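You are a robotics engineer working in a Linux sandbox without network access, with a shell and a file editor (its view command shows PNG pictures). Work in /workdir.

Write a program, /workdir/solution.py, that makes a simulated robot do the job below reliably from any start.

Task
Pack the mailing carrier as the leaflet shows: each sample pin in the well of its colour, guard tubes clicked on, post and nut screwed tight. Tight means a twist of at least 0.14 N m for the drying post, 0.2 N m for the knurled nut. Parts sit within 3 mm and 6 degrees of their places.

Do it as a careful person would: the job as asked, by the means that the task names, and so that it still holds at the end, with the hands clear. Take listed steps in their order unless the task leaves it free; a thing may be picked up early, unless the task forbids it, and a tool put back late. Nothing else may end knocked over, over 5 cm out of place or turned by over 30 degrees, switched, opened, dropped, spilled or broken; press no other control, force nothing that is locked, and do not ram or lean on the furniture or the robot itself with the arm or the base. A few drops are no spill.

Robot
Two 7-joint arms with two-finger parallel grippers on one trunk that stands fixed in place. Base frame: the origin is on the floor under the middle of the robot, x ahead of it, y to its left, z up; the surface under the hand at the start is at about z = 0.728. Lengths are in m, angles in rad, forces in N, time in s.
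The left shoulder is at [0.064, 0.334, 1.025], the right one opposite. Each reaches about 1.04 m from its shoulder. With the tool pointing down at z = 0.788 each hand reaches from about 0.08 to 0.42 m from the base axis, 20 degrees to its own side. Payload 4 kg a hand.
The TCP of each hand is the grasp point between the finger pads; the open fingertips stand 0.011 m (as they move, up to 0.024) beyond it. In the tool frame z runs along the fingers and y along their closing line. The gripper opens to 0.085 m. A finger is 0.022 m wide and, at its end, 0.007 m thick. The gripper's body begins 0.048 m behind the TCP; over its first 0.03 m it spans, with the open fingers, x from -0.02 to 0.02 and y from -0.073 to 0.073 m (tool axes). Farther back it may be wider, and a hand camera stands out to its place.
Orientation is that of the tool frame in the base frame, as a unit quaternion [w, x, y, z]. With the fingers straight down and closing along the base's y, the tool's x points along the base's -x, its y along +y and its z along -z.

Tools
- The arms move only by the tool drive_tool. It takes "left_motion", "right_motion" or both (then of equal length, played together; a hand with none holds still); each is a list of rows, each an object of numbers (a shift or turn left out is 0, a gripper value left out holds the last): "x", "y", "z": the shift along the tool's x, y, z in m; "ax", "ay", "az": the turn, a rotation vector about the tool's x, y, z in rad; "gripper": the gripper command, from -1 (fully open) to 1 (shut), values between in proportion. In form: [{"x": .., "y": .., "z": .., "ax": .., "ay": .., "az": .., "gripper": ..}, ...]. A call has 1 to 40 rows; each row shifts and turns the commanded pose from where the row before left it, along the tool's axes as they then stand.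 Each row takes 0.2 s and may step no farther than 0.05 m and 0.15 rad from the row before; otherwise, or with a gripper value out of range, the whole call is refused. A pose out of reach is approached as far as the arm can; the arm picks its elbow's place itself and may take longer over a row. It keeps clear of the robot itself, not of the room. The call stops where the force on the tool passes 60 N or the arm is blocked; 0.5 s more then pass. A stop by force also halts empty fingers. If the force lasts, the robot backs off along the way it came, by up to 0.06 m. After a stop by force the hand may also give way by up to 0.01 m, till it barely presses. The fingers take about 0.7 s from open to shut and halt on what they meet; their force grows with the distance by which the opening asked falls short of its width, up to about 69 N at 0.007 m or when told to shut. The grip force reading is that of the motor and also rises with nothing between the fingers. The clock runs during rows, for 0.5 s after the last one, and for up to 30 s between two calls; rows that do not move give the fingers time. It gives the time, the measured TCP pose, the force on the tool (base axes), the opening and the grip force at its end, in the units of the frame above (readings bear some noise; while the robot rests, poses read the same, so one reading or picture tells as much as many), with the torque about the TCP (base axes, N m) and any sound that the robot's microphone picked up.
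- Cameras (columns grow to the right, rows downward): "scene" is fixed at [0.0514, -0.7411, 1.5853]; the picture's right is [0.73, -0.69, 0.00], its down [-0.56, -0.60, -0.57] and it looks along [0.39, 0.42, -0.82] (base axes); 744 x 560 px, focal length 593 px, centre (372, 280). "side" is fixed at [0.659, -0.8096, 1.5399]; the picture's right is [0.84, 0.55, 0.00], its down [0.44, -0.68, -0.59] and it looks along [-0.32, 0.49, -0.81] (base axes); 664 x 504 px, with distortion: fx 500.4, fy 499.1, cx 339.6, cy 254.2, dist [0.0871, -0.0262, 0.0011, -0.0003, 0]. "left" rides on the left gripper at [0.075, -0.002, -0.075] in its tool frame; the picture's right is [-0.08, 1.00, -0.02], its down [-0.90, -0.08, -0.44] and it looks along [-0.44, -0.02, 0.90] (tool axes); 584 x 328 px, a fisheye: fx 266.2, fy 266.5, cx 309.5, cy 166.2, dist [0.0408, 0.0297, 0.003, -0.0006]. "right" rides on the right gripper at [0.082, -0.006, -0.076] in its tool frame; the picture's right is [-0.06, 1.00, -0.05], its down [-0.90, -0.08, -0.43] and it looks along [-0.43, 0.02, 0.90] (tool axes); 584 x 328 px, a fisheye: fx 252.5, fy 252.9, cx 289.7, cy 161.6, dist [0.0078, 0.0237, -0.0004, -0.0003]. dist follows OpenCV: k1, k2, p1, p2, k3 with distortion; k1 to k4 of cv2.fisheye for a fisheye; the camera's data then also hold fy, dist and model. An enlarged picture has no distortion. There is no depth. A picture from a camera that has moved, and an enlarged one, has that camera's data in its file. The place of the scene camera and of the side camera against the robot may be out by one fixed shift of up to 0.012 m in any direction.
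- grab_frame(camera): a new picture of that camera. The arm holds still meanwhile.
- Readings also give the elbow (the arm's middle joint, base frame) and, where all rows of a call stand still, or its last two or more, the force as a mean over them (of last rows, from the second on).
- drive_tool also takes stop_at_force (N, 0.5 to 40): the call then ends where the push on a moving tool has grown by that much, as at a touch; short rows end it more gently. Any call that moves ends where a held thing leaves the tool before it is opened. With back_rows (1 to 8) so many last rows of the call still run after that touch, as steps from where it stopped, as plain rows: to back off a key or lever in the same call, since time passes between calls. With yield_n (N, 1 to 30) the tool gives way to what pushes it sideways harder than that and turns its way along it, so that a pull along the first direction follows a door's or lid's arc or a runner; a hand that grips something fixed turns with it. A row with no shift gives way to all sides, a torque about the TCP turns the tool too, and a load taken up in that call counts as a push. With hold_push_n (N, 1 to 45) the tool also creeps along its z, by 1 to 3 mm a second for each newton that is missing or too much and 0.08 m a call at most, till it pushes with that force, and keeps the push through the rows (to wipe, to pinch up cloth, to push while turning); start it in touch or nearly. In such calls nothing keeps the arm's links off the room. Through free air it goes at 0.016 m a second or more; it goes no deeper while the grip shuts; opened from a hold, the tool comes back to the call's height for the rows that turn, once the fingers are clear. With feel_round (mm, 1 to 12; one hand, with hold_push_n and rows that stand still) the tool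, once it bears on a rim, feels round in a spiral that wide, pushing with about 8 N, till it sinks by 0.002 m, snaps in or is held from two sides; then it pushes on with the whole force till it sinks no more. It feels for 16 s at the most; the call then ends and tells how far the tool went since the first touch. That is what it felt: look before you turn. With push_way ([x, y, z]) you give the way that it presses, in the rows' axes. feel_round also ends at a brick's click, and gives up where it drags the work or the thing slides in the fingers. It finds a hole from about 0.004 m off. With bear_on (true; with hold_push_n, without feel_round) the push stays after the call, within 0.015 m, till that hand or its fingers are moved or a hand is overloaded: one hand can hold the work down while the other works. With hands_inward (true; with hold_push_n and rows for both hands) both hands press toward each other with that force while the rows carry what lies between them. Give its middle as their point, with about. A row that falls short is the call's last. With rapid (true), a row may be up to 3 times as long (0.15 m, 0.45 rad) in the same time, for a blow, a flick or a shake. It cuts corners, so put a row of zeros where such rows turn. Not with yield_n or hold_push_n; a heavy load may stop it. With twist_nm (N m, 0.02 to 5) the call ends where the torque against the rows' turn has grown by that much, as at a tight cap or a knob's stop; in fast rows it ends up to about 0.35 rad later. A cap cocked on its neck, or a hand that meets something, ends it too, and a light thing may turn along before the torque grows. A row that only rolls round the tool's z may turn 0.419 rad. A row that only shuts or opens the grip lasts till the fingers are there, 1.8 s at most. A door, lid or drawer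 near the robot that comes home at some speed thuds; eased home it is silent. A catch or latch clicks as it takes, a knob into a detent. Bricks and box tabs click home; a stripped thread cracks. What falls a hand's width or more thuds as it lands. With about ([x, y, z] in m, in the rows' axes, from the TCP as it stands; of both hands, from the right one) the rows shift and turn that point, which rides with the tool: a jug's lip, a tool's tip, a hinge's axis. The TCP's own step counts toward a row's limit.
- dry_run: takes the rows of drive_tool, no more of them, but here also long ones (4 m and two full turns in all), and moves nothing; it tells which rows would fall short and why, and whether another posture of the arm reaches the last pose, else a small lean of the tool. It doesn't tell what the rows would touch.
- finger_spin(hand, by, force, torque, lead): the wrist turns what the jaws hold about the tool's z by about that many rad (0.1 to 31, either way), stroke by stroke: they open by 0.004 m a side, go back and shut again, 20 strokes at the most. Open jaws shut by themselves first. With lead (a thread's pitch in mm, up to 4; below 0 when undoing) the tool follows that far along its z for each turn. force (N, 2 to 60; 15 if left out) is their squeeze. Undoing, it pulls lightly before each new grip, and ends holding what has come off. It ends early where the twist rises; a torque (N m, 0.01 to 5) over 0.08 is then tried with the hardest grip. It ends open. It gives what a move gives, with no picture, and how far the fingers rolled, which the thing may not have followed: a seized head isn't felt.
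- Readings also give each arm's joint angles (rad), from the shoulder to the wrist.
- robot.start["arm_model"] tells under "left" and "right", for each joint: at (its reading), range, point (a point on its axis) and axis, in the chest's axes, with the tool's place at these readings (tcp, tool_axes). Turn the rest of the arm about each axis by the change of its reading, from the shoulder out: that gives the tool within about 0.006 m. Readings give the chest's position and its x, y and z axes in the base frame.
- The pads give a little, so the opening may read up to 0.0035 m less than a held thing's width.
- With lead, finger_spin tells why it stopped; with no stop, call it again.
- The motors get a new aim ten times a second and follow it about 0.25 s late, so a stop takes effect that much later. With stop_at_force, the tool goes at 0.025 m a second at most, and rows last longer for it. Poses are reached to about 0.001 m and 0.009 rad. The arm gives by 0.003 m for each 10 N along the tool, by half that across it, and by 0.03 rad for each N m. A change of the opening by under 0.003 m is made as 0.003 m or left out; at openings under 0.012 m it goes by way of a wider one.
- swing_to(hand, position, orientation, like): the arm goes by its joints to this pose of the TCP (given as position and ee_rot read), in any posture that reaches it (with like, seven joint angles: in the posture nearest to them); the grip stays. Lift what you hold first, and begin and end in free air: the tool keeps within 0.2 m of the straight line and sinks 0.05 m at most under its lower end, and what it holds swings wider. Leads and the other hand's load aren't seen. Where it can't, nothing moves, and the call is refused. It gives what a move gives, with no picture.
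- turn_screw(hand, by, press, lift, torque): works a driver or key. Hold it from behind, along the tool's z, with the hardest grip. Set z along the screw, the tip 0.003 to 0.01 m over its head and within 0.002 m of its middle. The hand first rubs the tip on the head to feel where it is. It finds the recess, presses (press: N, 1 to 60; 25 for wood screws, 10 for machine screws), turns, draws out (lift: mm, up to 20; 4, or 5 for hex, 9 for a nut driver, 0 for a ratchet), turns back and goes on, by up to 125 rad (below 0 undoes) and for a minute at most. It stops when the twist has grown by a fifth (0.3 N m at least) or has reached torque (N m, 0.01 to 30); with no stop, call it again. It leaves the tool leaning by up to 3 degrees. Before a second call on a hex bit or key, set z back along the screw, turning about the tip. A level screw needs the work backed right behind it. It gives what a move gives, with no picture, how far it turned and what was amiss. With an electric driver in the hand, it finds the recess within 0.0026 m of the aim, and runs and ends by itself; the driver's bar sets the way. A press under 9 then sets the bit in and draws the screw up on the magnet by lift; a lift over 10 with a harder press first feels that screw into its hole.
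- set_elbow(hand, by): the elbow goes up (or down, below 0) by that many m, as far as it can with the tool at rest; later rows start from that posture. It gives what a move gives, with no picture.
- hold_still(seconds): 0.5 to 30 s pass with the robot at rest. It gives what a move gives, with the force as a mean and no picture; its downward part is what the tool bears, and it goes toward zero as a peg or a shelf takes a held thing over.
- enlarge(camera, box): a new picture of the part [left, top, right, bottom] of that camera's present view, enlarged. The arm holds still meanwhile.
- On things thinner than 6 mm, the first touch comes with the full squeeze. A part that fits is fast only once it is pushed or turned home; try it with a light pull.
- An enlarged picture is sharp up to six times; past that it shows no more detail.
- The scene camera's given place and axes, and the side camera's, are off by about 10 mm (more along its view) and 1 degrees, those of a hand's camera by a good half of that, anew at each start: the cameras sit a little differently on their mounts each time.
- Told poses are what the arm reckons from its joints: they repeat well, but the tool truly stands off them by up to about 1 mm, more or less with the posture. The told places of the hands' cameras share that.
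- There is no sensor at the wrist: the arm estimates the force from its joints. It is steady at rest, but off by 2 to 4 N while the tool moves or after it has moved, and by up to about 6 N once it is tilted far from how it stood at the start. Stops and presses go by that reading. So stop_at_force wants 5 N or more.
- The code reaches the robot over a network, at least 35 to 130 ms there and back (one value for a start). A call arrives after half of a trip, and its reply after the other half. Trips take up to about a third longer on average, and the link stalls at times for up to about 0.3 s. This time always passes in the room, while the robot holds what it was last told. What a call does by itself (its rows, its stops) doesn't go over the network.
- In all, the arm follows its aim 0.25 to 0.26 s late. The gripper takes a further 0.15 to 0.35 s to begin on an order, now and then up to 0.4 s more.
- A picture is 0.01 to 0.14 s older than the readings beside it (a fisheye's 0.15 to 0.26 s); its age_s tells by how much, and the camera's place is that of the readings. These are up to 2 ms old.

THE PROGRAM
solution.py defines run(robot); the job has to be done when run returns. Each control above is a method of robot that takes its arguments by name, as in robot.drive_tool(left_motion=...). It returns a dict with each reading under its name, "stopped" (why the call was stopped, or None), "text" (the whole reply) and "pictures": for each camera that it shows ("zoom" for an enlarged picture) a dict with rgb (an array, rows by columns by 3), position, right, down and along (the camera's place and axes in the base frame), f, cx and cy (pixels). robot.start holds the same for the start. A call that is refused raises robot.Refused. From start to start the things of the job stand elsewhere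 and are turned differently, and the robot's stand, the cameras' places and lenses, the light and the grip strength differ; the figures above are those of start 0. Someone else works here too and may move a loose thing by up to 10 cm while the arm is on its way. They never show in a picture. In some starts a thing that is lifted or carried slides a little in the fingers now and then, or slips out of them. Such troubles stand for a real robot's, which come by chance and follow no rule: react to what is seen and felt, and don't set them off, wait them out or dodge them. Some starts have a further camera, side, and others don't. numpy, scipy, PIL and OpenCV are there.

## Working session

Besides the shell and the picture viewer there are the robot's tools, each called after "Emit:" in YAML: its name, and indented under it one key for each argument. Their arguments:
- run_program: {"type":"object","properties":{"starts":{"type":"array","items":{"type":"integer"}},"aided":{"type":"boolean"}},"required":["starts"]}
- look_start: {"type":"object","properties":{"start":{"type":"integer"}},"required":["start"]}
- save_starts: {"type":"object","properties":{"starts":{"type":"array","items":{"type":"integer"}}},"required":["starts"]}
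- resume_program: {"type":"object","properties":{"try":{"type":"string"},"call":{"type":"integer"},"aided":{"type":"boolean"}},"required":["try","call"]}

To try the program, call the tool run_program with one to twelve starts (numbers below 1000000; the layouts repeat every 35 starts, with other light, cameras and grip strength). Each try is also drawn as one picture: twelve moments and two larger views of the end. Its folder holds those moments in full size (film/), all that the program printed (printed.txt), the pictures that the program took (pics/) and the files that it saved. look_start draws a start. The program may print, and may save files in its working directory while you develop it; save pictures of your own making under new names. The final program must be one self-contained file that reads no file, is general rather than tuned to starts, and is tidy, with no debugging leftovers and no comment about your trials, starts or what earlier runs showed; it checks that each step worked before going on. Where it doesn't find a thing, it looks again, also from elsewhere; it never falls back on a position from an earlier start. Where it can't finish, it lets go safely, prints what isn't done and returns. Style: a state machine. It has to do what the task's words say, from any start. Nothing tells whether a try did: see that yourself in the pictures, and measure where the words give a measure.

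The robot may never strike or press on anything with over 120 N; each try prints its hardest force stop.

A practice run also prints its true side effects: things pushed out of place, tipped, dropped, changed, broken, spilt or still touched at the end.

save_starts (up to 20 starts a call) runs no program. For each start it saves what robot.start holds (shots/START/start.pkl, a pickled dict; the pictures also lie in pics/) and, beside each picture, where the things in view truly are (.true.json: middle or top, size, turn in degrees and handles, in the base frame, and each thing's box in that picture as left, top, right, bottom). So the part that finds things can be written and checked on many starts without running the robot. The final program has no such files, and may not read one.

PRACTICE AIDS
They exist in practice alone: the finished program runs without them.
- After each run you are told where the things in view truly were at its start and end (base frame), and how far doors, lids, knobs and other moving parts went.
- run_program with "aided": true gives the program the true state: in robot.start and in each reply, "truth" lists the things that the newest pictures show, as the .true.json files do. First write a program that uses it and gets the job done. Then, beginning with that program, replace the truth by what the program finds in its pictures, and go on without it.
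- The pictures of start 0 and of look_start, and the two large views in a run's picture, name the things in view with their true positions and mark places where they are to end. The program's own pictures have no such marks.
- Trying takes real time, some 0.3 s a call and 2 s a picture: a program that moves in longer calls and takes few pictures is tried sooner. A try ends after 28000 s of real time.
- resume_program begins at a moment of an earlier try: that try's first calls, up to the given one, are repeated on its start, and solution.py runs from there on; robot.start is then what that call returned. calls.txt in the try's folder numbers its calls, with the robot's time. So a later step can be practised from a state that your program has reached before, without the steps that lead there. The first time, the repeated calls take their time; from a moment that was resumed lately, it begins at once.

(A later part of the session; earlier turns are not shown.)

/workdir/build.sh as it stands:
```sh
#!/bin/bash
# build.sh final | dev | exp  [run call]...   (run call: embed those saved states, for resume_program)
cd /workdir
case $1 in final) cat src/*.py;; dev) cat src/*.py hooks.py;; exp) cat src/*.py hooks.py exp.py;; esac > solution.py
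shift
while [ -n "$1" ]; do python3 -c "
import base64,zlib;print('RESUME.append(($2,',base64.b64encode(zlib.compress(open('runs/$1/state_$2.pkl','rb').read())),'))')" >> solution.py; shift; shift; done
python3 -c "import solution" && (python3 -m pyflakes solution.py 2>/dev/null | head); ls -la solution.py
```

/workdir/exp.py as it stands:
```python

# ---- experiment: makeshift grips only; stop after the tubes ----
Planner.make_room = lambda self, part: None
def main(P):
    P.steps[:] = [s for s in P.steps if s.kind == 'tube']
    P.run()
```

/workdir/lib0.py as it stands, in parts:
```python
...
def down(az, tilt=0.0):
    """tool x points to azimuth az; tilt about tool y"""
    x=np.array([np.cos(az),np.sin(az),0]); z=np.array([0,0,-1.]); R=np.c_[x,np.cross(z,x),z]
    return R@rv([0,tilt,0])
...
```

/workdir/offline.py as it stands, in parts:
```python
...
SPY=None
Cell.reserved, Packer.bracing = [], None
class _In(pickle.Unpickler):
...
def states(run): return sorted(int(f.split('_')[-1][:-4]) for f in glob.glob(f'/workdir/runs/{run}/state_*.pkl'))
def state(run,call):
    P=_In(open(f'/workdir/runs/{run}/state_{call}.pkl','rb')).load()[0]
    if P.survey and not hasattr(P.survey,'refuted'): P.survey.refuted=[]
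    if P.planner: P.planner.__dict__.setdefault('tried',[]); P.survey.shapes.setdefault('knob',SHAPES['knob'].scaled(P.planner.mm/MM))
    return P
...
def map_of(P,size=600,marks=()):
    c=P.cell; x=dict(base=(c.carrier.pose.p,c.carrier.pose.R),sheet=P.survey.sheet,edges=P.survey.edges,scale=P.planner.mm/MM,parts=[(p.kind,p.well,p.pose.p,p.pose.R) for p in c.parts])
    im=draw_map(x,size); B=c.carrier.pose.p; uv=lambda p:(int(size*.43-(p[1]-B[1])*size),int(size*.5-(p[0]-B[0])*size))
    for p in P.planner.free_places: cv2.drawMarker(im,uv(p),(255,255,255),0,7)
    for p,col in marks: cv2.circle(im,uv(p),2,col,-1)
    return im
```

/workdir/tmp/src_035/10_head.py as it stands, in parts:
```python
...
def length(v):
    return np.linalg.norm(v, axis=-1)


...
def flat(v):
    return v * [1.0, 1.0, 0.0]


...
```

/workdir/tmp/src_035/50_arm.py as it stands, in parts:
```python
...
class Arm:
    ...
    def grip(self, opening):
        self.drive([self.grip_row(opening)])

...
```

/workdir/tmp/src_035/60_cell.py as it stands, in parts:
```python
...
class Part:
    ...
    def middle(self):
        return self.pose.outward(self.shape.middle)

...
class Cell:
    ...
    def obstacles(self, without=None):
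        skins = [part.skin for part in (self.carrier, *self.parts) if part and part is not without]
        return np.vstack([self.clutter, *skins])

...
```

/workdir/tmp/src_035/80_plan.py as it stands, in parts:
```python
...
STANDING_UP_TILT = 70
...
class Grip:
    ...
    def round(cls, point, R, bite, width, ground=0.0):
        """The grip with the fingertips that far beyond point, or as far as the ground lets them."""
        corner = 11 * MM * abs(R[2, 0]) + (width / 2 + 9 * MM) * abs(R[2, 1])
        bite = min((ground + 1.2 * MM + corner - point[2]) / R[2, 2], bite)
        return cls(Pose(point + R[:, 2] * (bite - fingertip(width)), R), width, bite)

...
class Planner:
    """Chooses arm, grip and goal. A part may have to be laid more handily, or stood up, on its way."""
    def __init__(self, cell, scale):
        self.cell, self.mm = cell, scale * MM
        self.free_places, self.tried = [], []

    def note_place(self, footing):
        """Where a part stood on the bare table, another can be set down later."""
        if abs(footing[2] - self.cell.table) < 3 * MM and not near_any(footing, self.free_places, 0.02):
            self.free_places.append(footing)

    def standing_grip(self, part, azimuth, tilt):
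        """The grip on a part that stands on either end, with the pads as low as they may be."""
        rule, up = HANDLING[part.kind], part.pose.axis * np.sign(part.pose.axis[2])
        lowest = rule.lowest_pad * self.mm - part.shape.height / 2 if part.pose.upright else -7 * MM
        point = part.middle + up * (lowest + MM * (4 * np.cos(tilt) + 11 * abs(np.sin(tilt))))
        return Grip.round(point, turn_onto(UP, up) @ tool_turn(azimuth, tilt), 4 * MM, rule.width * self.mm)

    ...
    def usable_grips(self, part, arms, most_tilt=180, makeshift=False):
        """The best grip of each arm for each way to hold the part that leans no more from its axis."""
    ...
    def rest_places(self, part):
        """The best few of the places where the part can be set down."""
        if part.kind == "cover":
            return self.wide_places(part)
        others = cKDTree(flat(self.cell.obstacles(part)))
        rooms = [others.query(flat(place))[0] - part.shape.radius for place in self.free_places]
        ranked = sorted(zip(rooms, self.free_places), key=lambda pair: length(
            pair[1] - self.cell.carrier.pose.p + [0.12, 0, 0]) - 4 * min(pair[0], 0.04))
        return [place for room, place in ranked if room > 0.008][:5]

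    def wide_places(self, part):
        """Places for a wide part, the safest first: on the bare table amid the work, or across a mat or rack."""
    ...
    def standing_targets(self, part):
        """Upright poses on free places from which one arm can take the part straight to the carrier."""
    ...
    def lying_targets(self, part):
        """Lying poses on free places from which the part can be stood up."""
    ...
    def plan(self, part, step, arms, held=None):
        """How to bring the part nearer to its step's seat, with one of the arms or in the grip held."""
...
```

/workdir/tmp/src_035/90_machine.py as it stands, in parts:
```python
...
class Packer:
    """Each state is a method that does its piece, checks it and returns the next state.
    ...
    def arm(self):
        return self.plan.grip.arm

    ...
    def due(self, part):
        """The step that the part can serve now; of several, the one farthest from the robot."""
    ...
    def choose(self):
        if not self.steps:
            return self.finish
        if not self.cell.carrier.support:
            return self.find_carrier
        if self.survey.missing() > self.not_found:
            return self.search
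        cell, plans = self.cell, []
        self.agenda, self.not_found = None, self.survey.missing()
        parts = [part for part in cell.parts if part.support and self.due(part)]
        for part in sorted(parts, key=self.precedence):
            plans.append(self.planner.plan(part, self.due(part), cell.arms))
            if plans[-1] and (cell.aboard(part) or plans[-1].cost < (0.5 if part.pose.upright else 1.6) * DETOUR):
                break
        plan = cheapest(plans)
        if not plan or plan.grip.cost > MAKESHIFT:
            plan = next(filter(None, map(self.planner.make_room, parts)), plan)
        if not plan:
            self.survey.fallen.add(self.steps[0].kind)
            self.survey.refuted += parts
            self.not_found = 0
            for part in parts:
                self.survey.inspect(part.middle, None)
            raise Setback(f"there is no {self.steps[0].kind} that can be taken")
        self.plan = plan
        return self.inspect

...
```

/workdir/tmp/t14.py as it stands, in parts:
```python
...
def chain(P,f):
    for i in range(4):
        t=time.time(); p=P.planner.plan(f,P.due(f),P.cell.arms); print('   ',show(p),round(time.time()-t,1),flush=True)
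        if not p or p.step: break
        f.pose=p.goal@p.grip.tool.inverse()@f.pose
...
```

View /workdir/runs/035_start242/film.png

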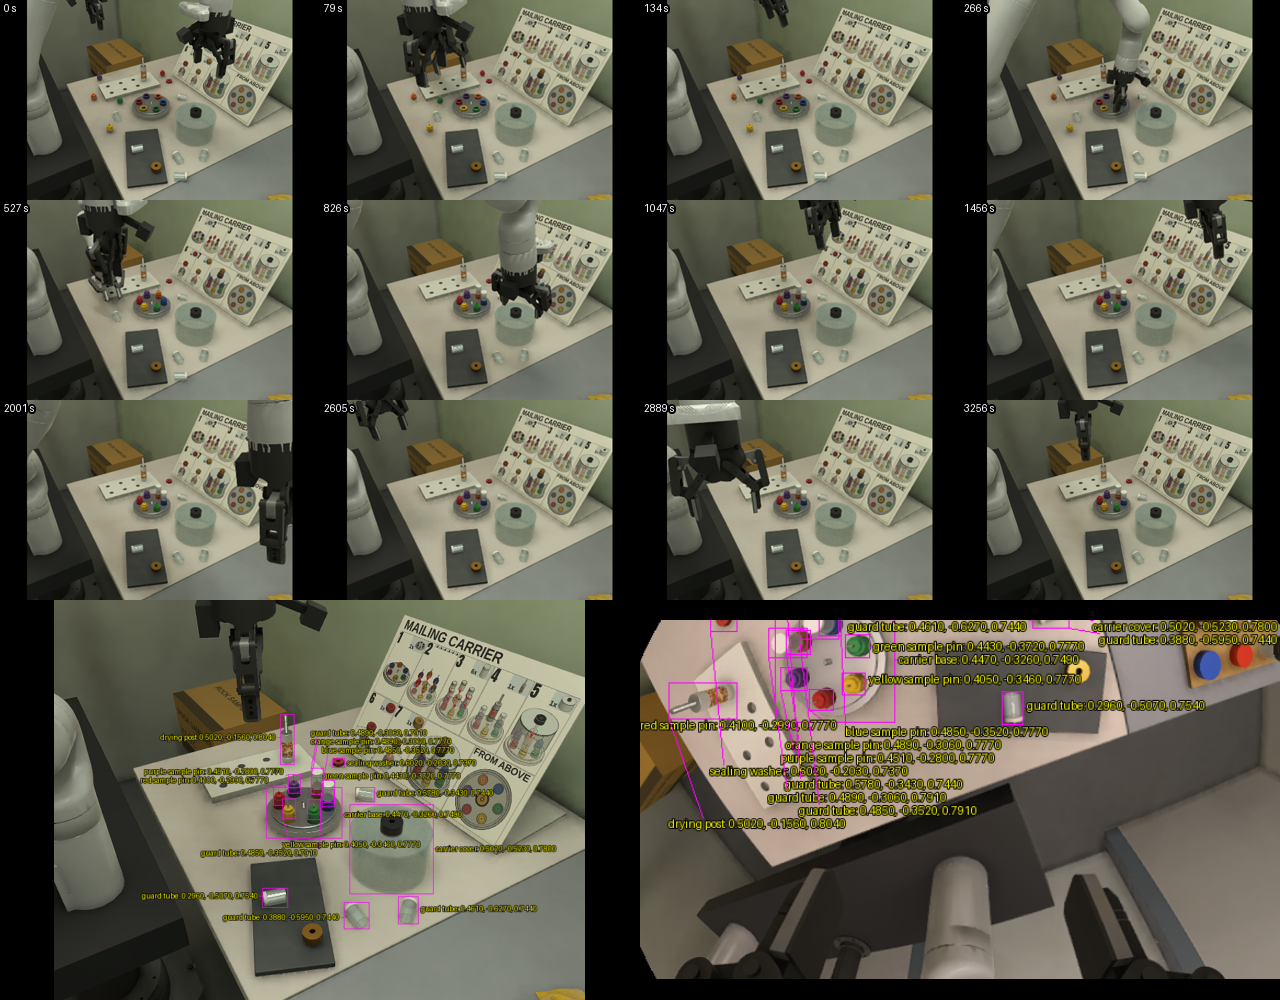

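```bash
cd /workdir && cat > tmp/d242.py <<'E'
exec(open('/workdir/offline.py').read())
import time
run='034_start207'; P=state(run,646); S=P.survey; c=P.cell; pl=P.planner
for a in c.arms: a.chain.failed_postures=[]
print('free',[np.round(p[:2]*1e3).astype(int).tolist() for p in pl.free_places], 'table',c.table)
for WRIST_ROOM in (0.0,0.15):
  for part in [p for p in c.parts if p.kind=='tube' and p.support and p.pose.lying]:
    step=P.due(part); t=time.time()
    g70=list(pl.usable_grips(part,c.arms,STANDING_UP_TILT)); g=list(pl.usable_grips(part,c.arms))
    st=pl.standing_targets(part); lt=pl.lying_targets(part)
    p=pl.plan(part,step,c.arms)
    print(WRIST_ROOM,np.round(part.middle[:2]*1e3),'g70',len(g70),{x.arm.side for x in g70},'g',len(g),{x.arm.side for x in g},'stand',{tuple(np.round(q.p[:2]*1e3).astype(int).tolist()) for q,_ in st},'lie',[(np.round(q.p[:2]*1e3).astype(int).tolist(),round(float(k))) for q,k in lt], p and (p.grip.arm.side,round(float(p.cost),1)))
  print('rest',[np.round(p[:2]*1e3).astype(int).tolist() for p in pl.rest_places(part)])
cv2.imwrite('/workdir/tmp/m242.png',map_of(P,700))
E
python3 tmp/d242.py
```

```text
free [[353, -240], [570, -431], [259, -370], [273, -162], [603, -145], [344, -30], [353, -660], [306, -317], [577, -343]] table 0.7330958347554776
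0.0 [ 461. -630.] g70 0 set() g 18 {'right'} stand {(570, -431), (344, -30), (603, -145)} lie [([292, -327], 27), ([300, -333], 37), ([311, -333], 30), ([311, -301], 29), ([300, -301], 27), ([292, -307], 29), ([241, -370], 33), ([245, -380], 31), ([253, -386], 31), ([264, -386], 33), ([253, -354], 32), ([245, -360], 29), ([564, -447], 29), ([575, -447], 28), ([327, -30], 29), ([330, -40], 27), ([339, -47], 26), ([349, -47], 30), ([358, -40], 27), ([361, -30], 27), ([358, -20], 26), ([349, -14], 26), ([339, -14], 26), ([330, -20], 30), ([589, -155], 27), ([598, -162], 27), ([608, -162], 26), ([617, -155], 28), ([617, -135], 27), ([608, -129], 26), ([598, -129], 28)] ('right', 27.9)
0.0 [ 387. -596.] g70 0 set() g 11 {'right'} stand {(570, -431), (344, -30), (603, -145)} lie [([292, -327], 27), ([300, -333], 37), ([311, -333], 30), ([311, -301], 29), ([300, -301], 27), ([292, -307], 29), ([241, -370], 33), ([245, -380], 31), ([253, -386], 31), ([264, -386], 33), ([253, -354], 32), ([245, -360], 29), ([564, -447], 29), ([575, -447], 28), ([327, -30], 29), ([330, -40], 27), ([339, -47], 26), ([349, -47], 30), ([358, -40], 27), ([361, -30], 27), ([358, -20], 26), ([349, -14], 26), ([339, -14], 26), ([330, -20], 30), ([589, -155], 27), ([598, -162], 27), ([608, -162], 26), ([617, -155], 28), ([617, -135], 27), ([608, -129], 26), ([598, -129], 28)] ('right', 27.7)
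0.0 [ 294. -507.] g70 5 {'left'} g 14 {'right', 'left'} stand {(570, -431), (344, -30), (603, -145)} lie [([292, -327], 27), ([300, -333], 37), ([311, -333], 30), ([311, -301], 29), ([300, -301], 27), ([292, -307], 29), ([241, -370], 33), ([245, -380], 31), ([253, -386], 31), ([264, -386], 32), ([253, -354], 29), ([245, -360], 29), ([564, -447], 28), ([575, -447], 27), ([327, -30], 29), ([330, -40], 27), ([339, -47], 26), ([349, -47], 29), ([358, -40], 27), ([361, -30], 27), ([358, -20], 26), ([349, -14], 26), ([339, -14], 26), ([330, -20], 30), ([589, -155], 27), ([598, -162], 27), ([608, -162], 26), ([617, -155], 27), ([617, -135], 27), ([608, -129], 26), ([598, -129], 28)] ('left', 22.0)
rest [[306, -317], [259, -370], [570, -431], [344, -30], [603, -145]]
0.15 [ 461. -630.] g70 0 set() g 18 {'right'} stand {(570, -431), (344, -30), (603, -145)} lie [([292, -327], 27), ([300, -333], 37), ([311, -333], 30), ([311, -301], 29), ([300, -301], 27), ([292, -307], 29), ([241, -370], 33), ([245, -380], 31), ([253, -386], 31), ([264, -386], 33), ([253, -354], 32), ([245, -360], 29), ([564, -447], 29), ([575, -447], 28), ([327, -30], 29), ([330, -40], 27), ([339, -47], 26), ([349, -47], 30), ([358, -40], 27), ([361, -30], 27), ([358, -20], 26), ([349, -14], 26), ([339, -14], 26), ([330, -20], 30), ([589, -155], 27), ([598, -162], 27), ([608, -162], 26), ([617, -155], 28), ([617, -135], 27), ([608, -129], 26), ([598, -129], 28)] ('right', 27.9)
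0.15 [ 387. -596.] g70 0 set() g 11 {'right'} stand {(570, -431), (344, -30), (603, -145)} lie [([292, -327], 27), ([300, -333], 37), ([311, -333], 30), ([311, -301], 29), ([300, -301], 27), ([292, -307], 29), ([241, -370], 33), ([245, -380], 31), ([253, -386], 31), ([264, -386], 33), ([253, -354], 32), ([245, -360], 29), ([564, -447], 29), ([575, -447], 28), ([327, -30], 29), ([330, -40], 27), ([339, -47], 26), ([349, -47], 30), ([358, -40], 27), ([361, -30], 27), ([358, -20], 26), ([349, -14], 26), ([339, -14], 26), ([330, -20], 30), ([589, -155], 27), ([598, -162], 27), ([608, -162], 26), ([617, -155], 28), ([617, -135], 27), ([608, -129], 26), ([598, -129], 28)] ('right', 27.7)
0.15 [ 294. -507.] g70 1 {'left'} g 10 {'right', 'left'} stand {(570, -431), (344, -30), (603, -145)} lie [([292, -327], 27), ([300, -333], 37), ([311, -333], 30), ([311, -301], 29), ([300, -301], 27), ([292, -307], 29), ([241, -370], 33), ([245, -380], 31), ([253, -386], 31), ([264, -386], 32), ([253, -354], 29), ([245, -360], 29), ([564, -447], 28), ([575, -447], 27), ([327, -30], 29), ([330, -40], 27), ([339, -47], 26), ([349, -47], 29), ([358, -40], 27), ([361, -30], 27), ([358, -20], 26), ([349, -14], 26), ([339, -14], 26), ([330, -20], 30), ([589, -155], 27), ([598, -162], 27), ([608, -162], 26), ([617, -155], 27), ([617, -135], 27), ([608, -129], 26), ([598, -129], 28)] ('right', 28.1)
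rest [[306, -317], [259, -370], [570, -431], [344, -30], [603, -145]]
```

```bash
cd /workdir && cat > tmp/d242b.py <<'E'
exec(open('/workdir/offline.py').read())
run='034_start207'; P=state(run,573); S=P.survey; c=P.cell; pl=P.planner
for a in c.arms: a.chain.failed_postures=[]
xy=lambda p:tuple(np.round(p[:2]*1e3).astype(int).tolist())
c.parts=[p for p in c.parts if p.support]
tubes=[p for p in c.parts if p.kind=='tube' and p.pose.lying]
part=tubes[0]; others=cKDTree(flat(c.obstacles(part)))
for q in pl.free_places:
    room=others.query(flat(q))[0]-part.shape.radius
    print(xy(q),'room',round(room,3),'key',round(float(length(q-c.carrier.pose.p+[.12,0,0])-4*min(room,.04)),3))
allp=list(pl.free_places)
for q in allp:
    pl.free_places=[q]
    st=pl.standing_targets(part)
    pl.free_places=allp; keep=pl.standing_targets
    out=[]
    for t in tubes:
        pl.free_places=[q]; st=keep(t); pl.free_places=allp
        pl.standing_targets=lambda _ : st
        p=st and pl.plan(t,P.due(t),c.arms); out.append(p and (p.grip.arm.side[0],round(float(p.cost))))
    del pl.standing_targets
    print('stand only at',xy(q),out)
E
python3 tmp/d242b.py
```

```text
(353, -240) room 0.007 key 0.065
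(570, -431) room 0.038 key 0.111
(259, -370) room 0.01 key 0.039
(273, -162) room 0.008 key 0.142
(603, -145) room 0.028 key 0.221
(344, -30) room 0.04 key 0.138
(353, -660) room 0.017 key 0.268
(306, -317) room 0.009 key -0.012
stand only at (353, -240) [[], [], [], []]
stand only at (570, -431) [('r', 29), ('r', 29), ('r', 28), ('r', 31)]
stand only at (259, -370) [[], [], [], []]
stand only at (273, -162) [[], [], [], []]
stand only at (603, -145) [('r', 18), ('r', 27), ('r', 26), ('r', 28)]
stand only at (344, -30) [('r', 29), ('r', 30), ('r', 29), ('r', 31)]
stand only at (353, -660) [('r', 29), ('r', 30), ('r', 30), ('r', 32)]
stand only at (306, -317) [[], [], [], []]
```

```bash
cd /workdir && python3 - <<'E'
def sub(f,a,b):
    s=open(f).read(); assert s.count(a)==1,(f,a,s.count(a)); open(f,'w').write(s.replace(a,b))
sub('src/80_plan.py','''        self.free_places, self.tried = [], []

''','''        self.free_places, self.tried = [], []
        self.place_limit = 5

''')
sub('src/80_plan.py','''    def standing_grip(self, part, azimuth, tilt):
''','''    def widen_choice(self, part):
        """From now on a part may be set down on any free place, the open ground amid the work included."""
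        self.place_limit = None
        for place in self.wide_places(part)[:6]:
            self.note_place(place)

    def standing_grip(self, part, azimuth, tilt):
''')
sub('src/80_plan.py','''        """The best few of the places where the part can be set down."""''','''        """The best of the places where the part can be set down."""''')
sub('src/80_plan.py','if room > 0.008][:5]','if room > 0.008][:self.place_limit]')
sub('src/90_machine.py','''        if not plan:
            self.survey.fallen.add''','''        if not plan and parts and self.planner.place_limit:
            self.planner.widen_choice(parts[0])
            return self.choose
        if not plan:
            self.survey.fallen.add''')
sub('offline.py','Cell.reserved, Packer.bracing = [], None','Cell.reserved, Packer.bracing, Planner.place_limit = [], None, 5')
E
./build.sh dev; cat > tmp/d242c.py <<'E'
exec(open('/workdir/offline.py').read())
import time
run='034_start207'; P=state(run,573); S=P.survey; c=P.cell; pl=P.planner
for a in c.arms: a.chain.failed_postures=[]
xy=lambda p:tuple(np.round(p[:2]*1e3).astype(int).tolist())
c.parts=[p for p in c.parts if p.support]
tubes=[p for p in c.parts if p.kind=='tube' and p.pose.lying]
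t=time.time(); pl.widen_choice(tubes[0]); print(round(time.time()-t,1),[xy(q) for q in pl.rest_places(tubes[0])])
for part in tubes:
    t=time.time(); p=pl.plan(part,P.due(part),c.arms); print(xy(part.middle),p and (p.grip.arm.side,round(float(p.cost),1),xy(p.footing)),round(time.time()-t,1))
E
python3 tmp/d242c.py; rm -rf tmp/src_036; cp -r src tmp/src_036
```

```text
-rw-r--r-- 1 agent agent 124428 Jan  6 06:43 solution.py
0.9 [(306, -317), (339, -400), (259, -370), (371, -464), (570, -431), (344, -30), (603, -145), (353, -660)]
(577, -345) ('right', 19.7, (603, -145)) 0.5
(461, -630) ('right', 26.4, (344, -30)) 4.6
(387, -596) ('right', 26.3, (344, -30)) 4.3
(293, -511) ('right', 27.6, (344, -30)) 4.3
```

```bash
cd /workdir && grep -c "widen_choice" solution.py && diff -r src tmp/src_036 && echo same
```

```text
2
same
```

Emit:
run_program:
  starts: [242,277,312]

```text
start 242: the program ran to its end; ended at 2251 s after 1331 calls; force stops 0; side effects: none; picture: runs/036_start242/film.png
truly, at the start (base frame, m): carrier base middle [0.444, -0.326, 0.749], turned -95.0 degrees; red sample pin middle [0.603, -0.144, 0.755], turned 116.0 degrees; yellow sample pin middle [0.259, -0.37, 0.755], turned -25.0 degrees; green sample pin middle [0.352, -0.238, 0.755], turned 24.0 degrees; blue sample pin middle [0.57, -0.429, 0.755], turned -85.0 degrees; orange sample pin middle [0.273, -0.161, 0.755], turned -27.0 degrees; purple sample pin middle [0.344, -0.029, 0.755], turned -140.0 degrees; carrier cover middle [0.502, -0.523, 0.78], turned -79.0 degrees; sealing washer middle [0.602, -0.203, 0.737], turned -104.0 degrees; guard tube middle [0.578, -0.343, 0.744], turned 134.0 degrees; guard tube middle [0.461, -0.627, 0.744],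 turned 38.0 degrees; guard tube middle [0.306, -0.317, 0.744], turned 82.0 degrees; guard tube middle [0.356, -0.655, 0.744], turned 58.0 degrees; guard tube middle [0.296, -0.507, 0.754], turned 60.0 degrees; guard tube middle [0.388, -0.595, 0.744], turned 87.0 degrees; drying post middle [0.502, -0.156, 0.804], turned -91.0 degrees
truly, at the end (base frame, m): carrier base middle [0.447, -0.331, 0.749], turned -103.0 degrees; red sample pin middle [0.413, -0.3, 0.777], turned 146.0 degrees; yellow sample pin middle [0.403, -0.345, 0.777], turned -53.0 degrees; green sample pin middle [0.437, -0.376, 0.777], turned -65.0 degrees; blue sample pin middle [0.481, -0.362, 0.777], turned -174.0 degrees; orange sample pin middle [0.492, -0.317, 0.777], turned 24.0 degrees; purple sample pin middle [0.458, -0.286, 0.777], turned 154.0 degrees; carrier cover middle [0.448, -0.331, 0.796], turned -46.0 degrees; sealing washer middle [0.448, -0.331, 0.848], turned -29.0 degrees; guard tube middle [0.458, -0.286, 0.791], turned 120.0 degrees; guard tube middle [0.437, -0.376, 0.791], turned 17.0 degrees; guard tube middle [0.481, -0.362, 0.791], turned 34.0 degrees; guard tube middle [0.492, -0.317, 0.791], turned 55.0 degrees; guard tube middle [0.403, -0.345, 0.791], turned 125.0 degrees; guard tube middle [0.413, -0.3, 0.791], turned 157.0 degrees; drying post middle [0.447, -0.331, 0.809], turned -126.0 degrees
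the post is tightened to 0.20 N m or more
the nut is tightened to 0.39 N m or more
the carrier is packed
sim 2251.1 calls 1331 real 3777 {'drive_tool': 2420, 'hold_still': 421, 'enlarge': 469, 'set_elbow': 30, 'swing_to': 3} cpu 416

start 277: the program ran to its end; ended at 2422 s after 1344 calls; force stops 0; side effects: none; picture: runs/036_start277/film.png
truly, at the start (base frame, m): carrier base middle [0.444, -0.326, 0.749], turned -95.0 degrees; red sample pin middle [0.603, -0.144, 0.755], turned 116.0 degrees; yellow sample pin middle [0.259, -0.37, 0.755], turned -25.0 degrees; green sample pin middle [0.352, -0.238, 0.755], turned 24.0 degrees; blue sample pin middle [0.57, -0.429, 0.755], turned -85.0 degrees; orange sample pin middle [0.273, -0.161, 0.755], turned -27.0 degrees; purple sample pin middle [0.344, -0.029, 0.755], turned -140.0 degrees; carrier cover middle [0.502, -0.523, 0.78], turned -79.0 degrees; sealing washer middle [0.602, -0.203, 0.737], turned -104.0 degrees; guard tube middle [0.578, -0.343, 0.744], turned 134.0 degrees; guard tube middle [0.461, -0.627, 0.744], turned 38.0 degrees; guard tube middle [0.306, -0.317, 0.744], turned 82.0 degrees; guard tube middle [0.354, -0.659, 0.744], turned 59.0 degrees; guard tube middle [0.296, -0.507, 0.754], turned 60.0 degrees; guard tube middle [0.388, -0.595, 0.744], turned 87.0 degrees; drying post middle [0.502, -0.156, 0.804], turned -91.0 degrees
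truly, at the end (base frame, m): carrier base middle [0.446, -0.327, 0.749], turned -101.0 degrees; red sample pin middle [0.411, -0.297, 0.777], turned 150.0 degrees; yellow sample pin middle [0.403, -0.342, 0.777], turned -70.0 degrees; green sample pin middle [0.438, -0.372, 0.777], turned -83.0 degrees; blue sample pin middle [0.482, -0.357, 0.777], turned -111.0 degrees; orange sample pin middle [0.49, -0.312, 0.777], turned 27.0 degrees; purple sample pin middle [0.455, -0.282, 0.777], turned 156.0 degrees; carrier cover middle [0.447, -0.328, 0.796], turned -61.0 degrees; sealing washer middle [0.446, -0.328, 0.848], turned -65.0 degrees; guard tube middle [0.438, -0.372, 0.791], turned 90.0 degrees; guard tube middle [0.455, -0.282, 0.791], turned -8.0 degrees; guard tube middle [0.49, -0.312, 0.791], turned -24.0 degrees; guard tube middle [0.411, -0.297, 0.791], turned 101.0 degrees; guard tube middle [0.403, -0.342, 0.791], turned 12.0 degrees; guard tube middle [0.482, -0.357, 0.791], turned -29.0 degrees; drying post middle [0.446, -0.327, 0.809], turned -123.0 degrees
the post is tightened to 0.34 N m or more
the nut is tightened to 0.39 N m or more
the carrier is packed
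sim 2422.3 calls 1344 real 3780 {'drive_tool': 2335, 'set_elbow': 34, 'hold_still': 383, 'enlarge': 463} cpu 543

start 312: the program ran to its end; ended at 2247 s after 1336 calls; force stops 0; side effects: none; picture: runs/036_start312/film.png
truly, at the start (base frame, m): carrier base middle [0.444, -0.326, 0.749], turned -95.0 degrees; red sample pin middle [0.603, -0.144, 0.755], turned 116.0 degrees; yellow sample pin middle [0.259, -0.37, 0.755], turned -25.0 degrees; green sample pin middle [0.352, -0.238, 0.755], turned 24.0 degrees; blue sample pin middle [0.57, -0.429, 0.755], turned -85.0 degrees; orange sample pin middle [0.273, -0.161, 0.755], turned -27.0 degrees; purple sample pin middle [0.344, -0.029, 0.755], turned -140.0 degrees; carrier cover middle [0.502, -0.523, 0.78], turned -79.0 degrees; sealing washer middle [0.602, -0.203, 0.737], turned -104.0 degrees; guard tube middle [0.578, -0.343, 0.744], turned 134.0 degrees; guard tube middle [0.461, -0.627, 0.744], turned 38.0 degrees; guard tube middle [0.306, -0.317, 0.744], turned 82.0 degrees; guard tube middle [0.355, -0.656, 0.744], turned 58.0 degrees; guard tube middle [0.296, -0.507, 0.754], turned 60.0 degrees; guard tube middle [0.388, -0.595, 0.744], turned 87.0 degrees; drying post middle [0.502, -0.156, 0.804], turned -91.0 degrees
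truly, at the end (base frame, m): carrier base middle [0.445, -0.327, 0.749], turned -96.0 degrees; red sample pin middle [0.408, -0.3, 0.777], turned 155.0 degrees; yellow sample pin middle [0.404, -0.346, 0.777], turned -6.0 degrees; green sample pin middle [0.441, -0.373, 0.777], turned -76.0 degrees; blue sample pin middle [0.483, -0.354, 0.777], turned -126.0 degrees; orange sample pin middle [0.487, -0.308, 0.777], turned 12.0 degrees; purple sample pin middle [0.45, -0.281, 0.777], turned 160.0 degrees; carrier cover middle [0.446, -0.327, 0.796], turned -41.0 degrees; sealing washer middle [0.445, -0.327, 0.848], turned -163.0 degrees; guard tube middle [0.45, -0.281, 0.791], turned 81.0 degrees; guard tube middle [0.408, -0.3, 0.791], turned 163.0 degrees; guard tube middle [0.487, -0.308, 0.791], turned 82.0 degrees; guard tube middle [0.483, -0.354, 0.791], turned 33.0 degrees; guard tube middle [0.404, -0.346, 0.791], turned -21.0 degrees; guard tube middle [0.441, -0.373, 0.791], turned 116.0 degrees; drying post middle [0.445, -0.327, 0.809], turned -119.0 degrees
the post is tightened to 0.26 N m or more
carry: [1084] stopped in row 4 (right hand): the held thing left the tool; the commanded pose is now the measured one
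the nut is tightened to 0.37 N m or more
the carrier is packed
sim 2247.4 calls 1336 real 3405 {'drive_tool': 2168, 'hold_still': 343, 'enlarge': 425, 'set_elbow': 25} cpu 427
```

```bash
cd /workdir && ./build.sh final && awk 'length>120' solution.py | wc -l && grep -cE "DEBUG|pickle|\bopen\(|imwrite|truth|Spy" solution.py; md5sum solution.py
for d in runs/033_* runs/034_* runs/035_* runs/036_*; do echo "$(basename $d) $(grep -o 'real [0-9]*' $d/printed.txt 2>/dev/null) first $(find $d -type f -printf '%TH:%TM\n' | sort | head -1) last $(find $d -type f -printf '%TH:%TM\n' | sort | tail -1)"; done
for r in 242 277 312; do echo $r none-plans $(grep -c "plan tube.*\] None" runs/036_start$r/spy.txt) widened $(python3 -c "
exec(open('offline.py').read()); r='036_start$r'; print(state(r,states(r)[-1]).planner.place_limit is None)"); done
```

```text
-rw-r--r-- 1 agent agent 116799 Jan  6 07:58 solution.py
0
0
7ccc2a92a1fc0d475f2a76d7c8d07ba4  solution.py
033_start172  first 00:00 last 00:00
034_start176 real 3654 first 00:00 last 22:16
034_start177 real 4338 first 00:00 last 22:29
034_start178 real 3561 first 00:00 last 22:15
034_start179 real 3327 first 00:00 last 22:11
034_start181 real 4550 first 00:00 last 22:31
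034_start182 real 3597 first 00:00 last 22:16
034_start183 real 3974 first 00:00 last 22:22
034_start184 real 3736 first 00:00 last 22:19
034_start200 real 3786 first 00:00 last 22:20
034_start201 real 3454 first 00:00 last 22:14
034_start202 real 3466 first 00:00 last 22:14
034_start207 real 4046 first 00:00 last 22:23
035_start175  first 00:00 last 06:18
035_start242  first 00:00 last 06:34
036_start242 real 3777 first 00:00 last 07:53
036_start277 real 3780 first 00:00 last 07:53
036_start312 real 3405 first 00:00 last 07:47
242 none-plans 0 widened False
277 none-plans 0 widened False
312 none-plans 0 widened False
```

```bash
cd /workdir && cat > tmp/d242d.py <<'E'
exec(open('/workdir/offline.py').read())
xy=lambda p:tuple(np.round(p[:2]*1e3).astype(int).tolist())
for run in ('036_start242','036_start277'):
    for n in states(run):
        P=state(run,n)
        if sum(s.kind=='tube' for s in P.steps)==4: break
    c,pl=P.cell,P.planner; tubes=[p for p in c.parts if p.kind=='tube' and p.support]
    part=tubes[-1]; others=cKDTree(flat(c.obstacles(part)))
    print(run,n,[(xy(q),round(float(others.query(flat(q))[0]-part.shape.radius)*1e3,1)) for q in pl.free_places])
    show=lambda name:print('  ',name,[xy(q) for q in pl.rest_places(part)],[(xy(t.middle),(p:=pl.plan(t,P.due(t),c.arms)) and round(float(p.cost))) for t in tubes])
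    show('as is')
    allp=list(pl.free_places)
    near=[q for q in allp if q[0]<0.4 and -0.4<q[1]<-0.1]
    keep=np.ones(len(c.clutter),bool)
    for q in near: keep&=length(flat(c.clutter-q))>part.shape.radius+0.010
    c.clutter=c.clutter[keep]; show('near places 10 mm clear')
    pl.widen_choice(part); show('widened')
E
timeout 170 python3 tmp/d242d.py; md5sum solution.py
```

```text
036_start242 477 [((353, -239), 19.8), ((569, -430), 7.7), ((259, -370), 43.5), ((272, -161), 22.9), ((603, -144), 29.2), ((344, -30), 40.4), ((356, -656), 28.3), ((306, -317), 14.3)]
   as is [(259, -370), (306, -317), (353, -239), (272, -161), (344, -30)] [((293, -507), 27), ((460, -627), 26), ((388, -595), 27), ((578, -343), 26)]
   near places 10 mm clear [(259, -370), (306, -317), (353, -239), (272, -161), (344, -30)] [((293, -507), 27), ((460, -627), 26), ((388, -595), 27), ((578, -343), 26)]
   widened [(259, -370), (306, -317), (353, -239), (339, -400), (272, -161), (371, -464), (344, -30), (427, -144), (603, -144), (356, -656)] [((293, -507), 27), ((460, -627), 26), ((388, -595), 27), ((578, -343), 19)]
036_start277 504 [((352, -239), 7.5), ((569, -430), 36.4), ((259, -370), 42.7), ((272, -161), 21.3), ((603, -144), 27.5), ((343, -30), 36.6), ((306, -317), 55.5), ((388, -594), 36.8)]
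   as is [(306, -317), (259, -370), (272, -161), (569, -430), (388, -594)] [((294, -507), 36), ((353, -659), 38), ((577, -342), 35), ((460, -626), 32)]
   near places 10 mm clear [(306, -317), (259, -370), (352, -239), (272, -161), (569, -430)] [((294, -507), 33), ((353, -659), 30), ((577, -342), 30), ((460, -626), 31)]
   widened [(306, -317), (259, -370), (352, -239), (272, -161), (569, -430), (388, -594), (343, -30), (379, -563), (603, -144)] [((294, -507), 27), ((353, -659), 17), ((577, -342), 19), ((460, -626), 27)]
7ccc2a92a1fc0d475f2a76d7c8d07ba4  solution.py
```

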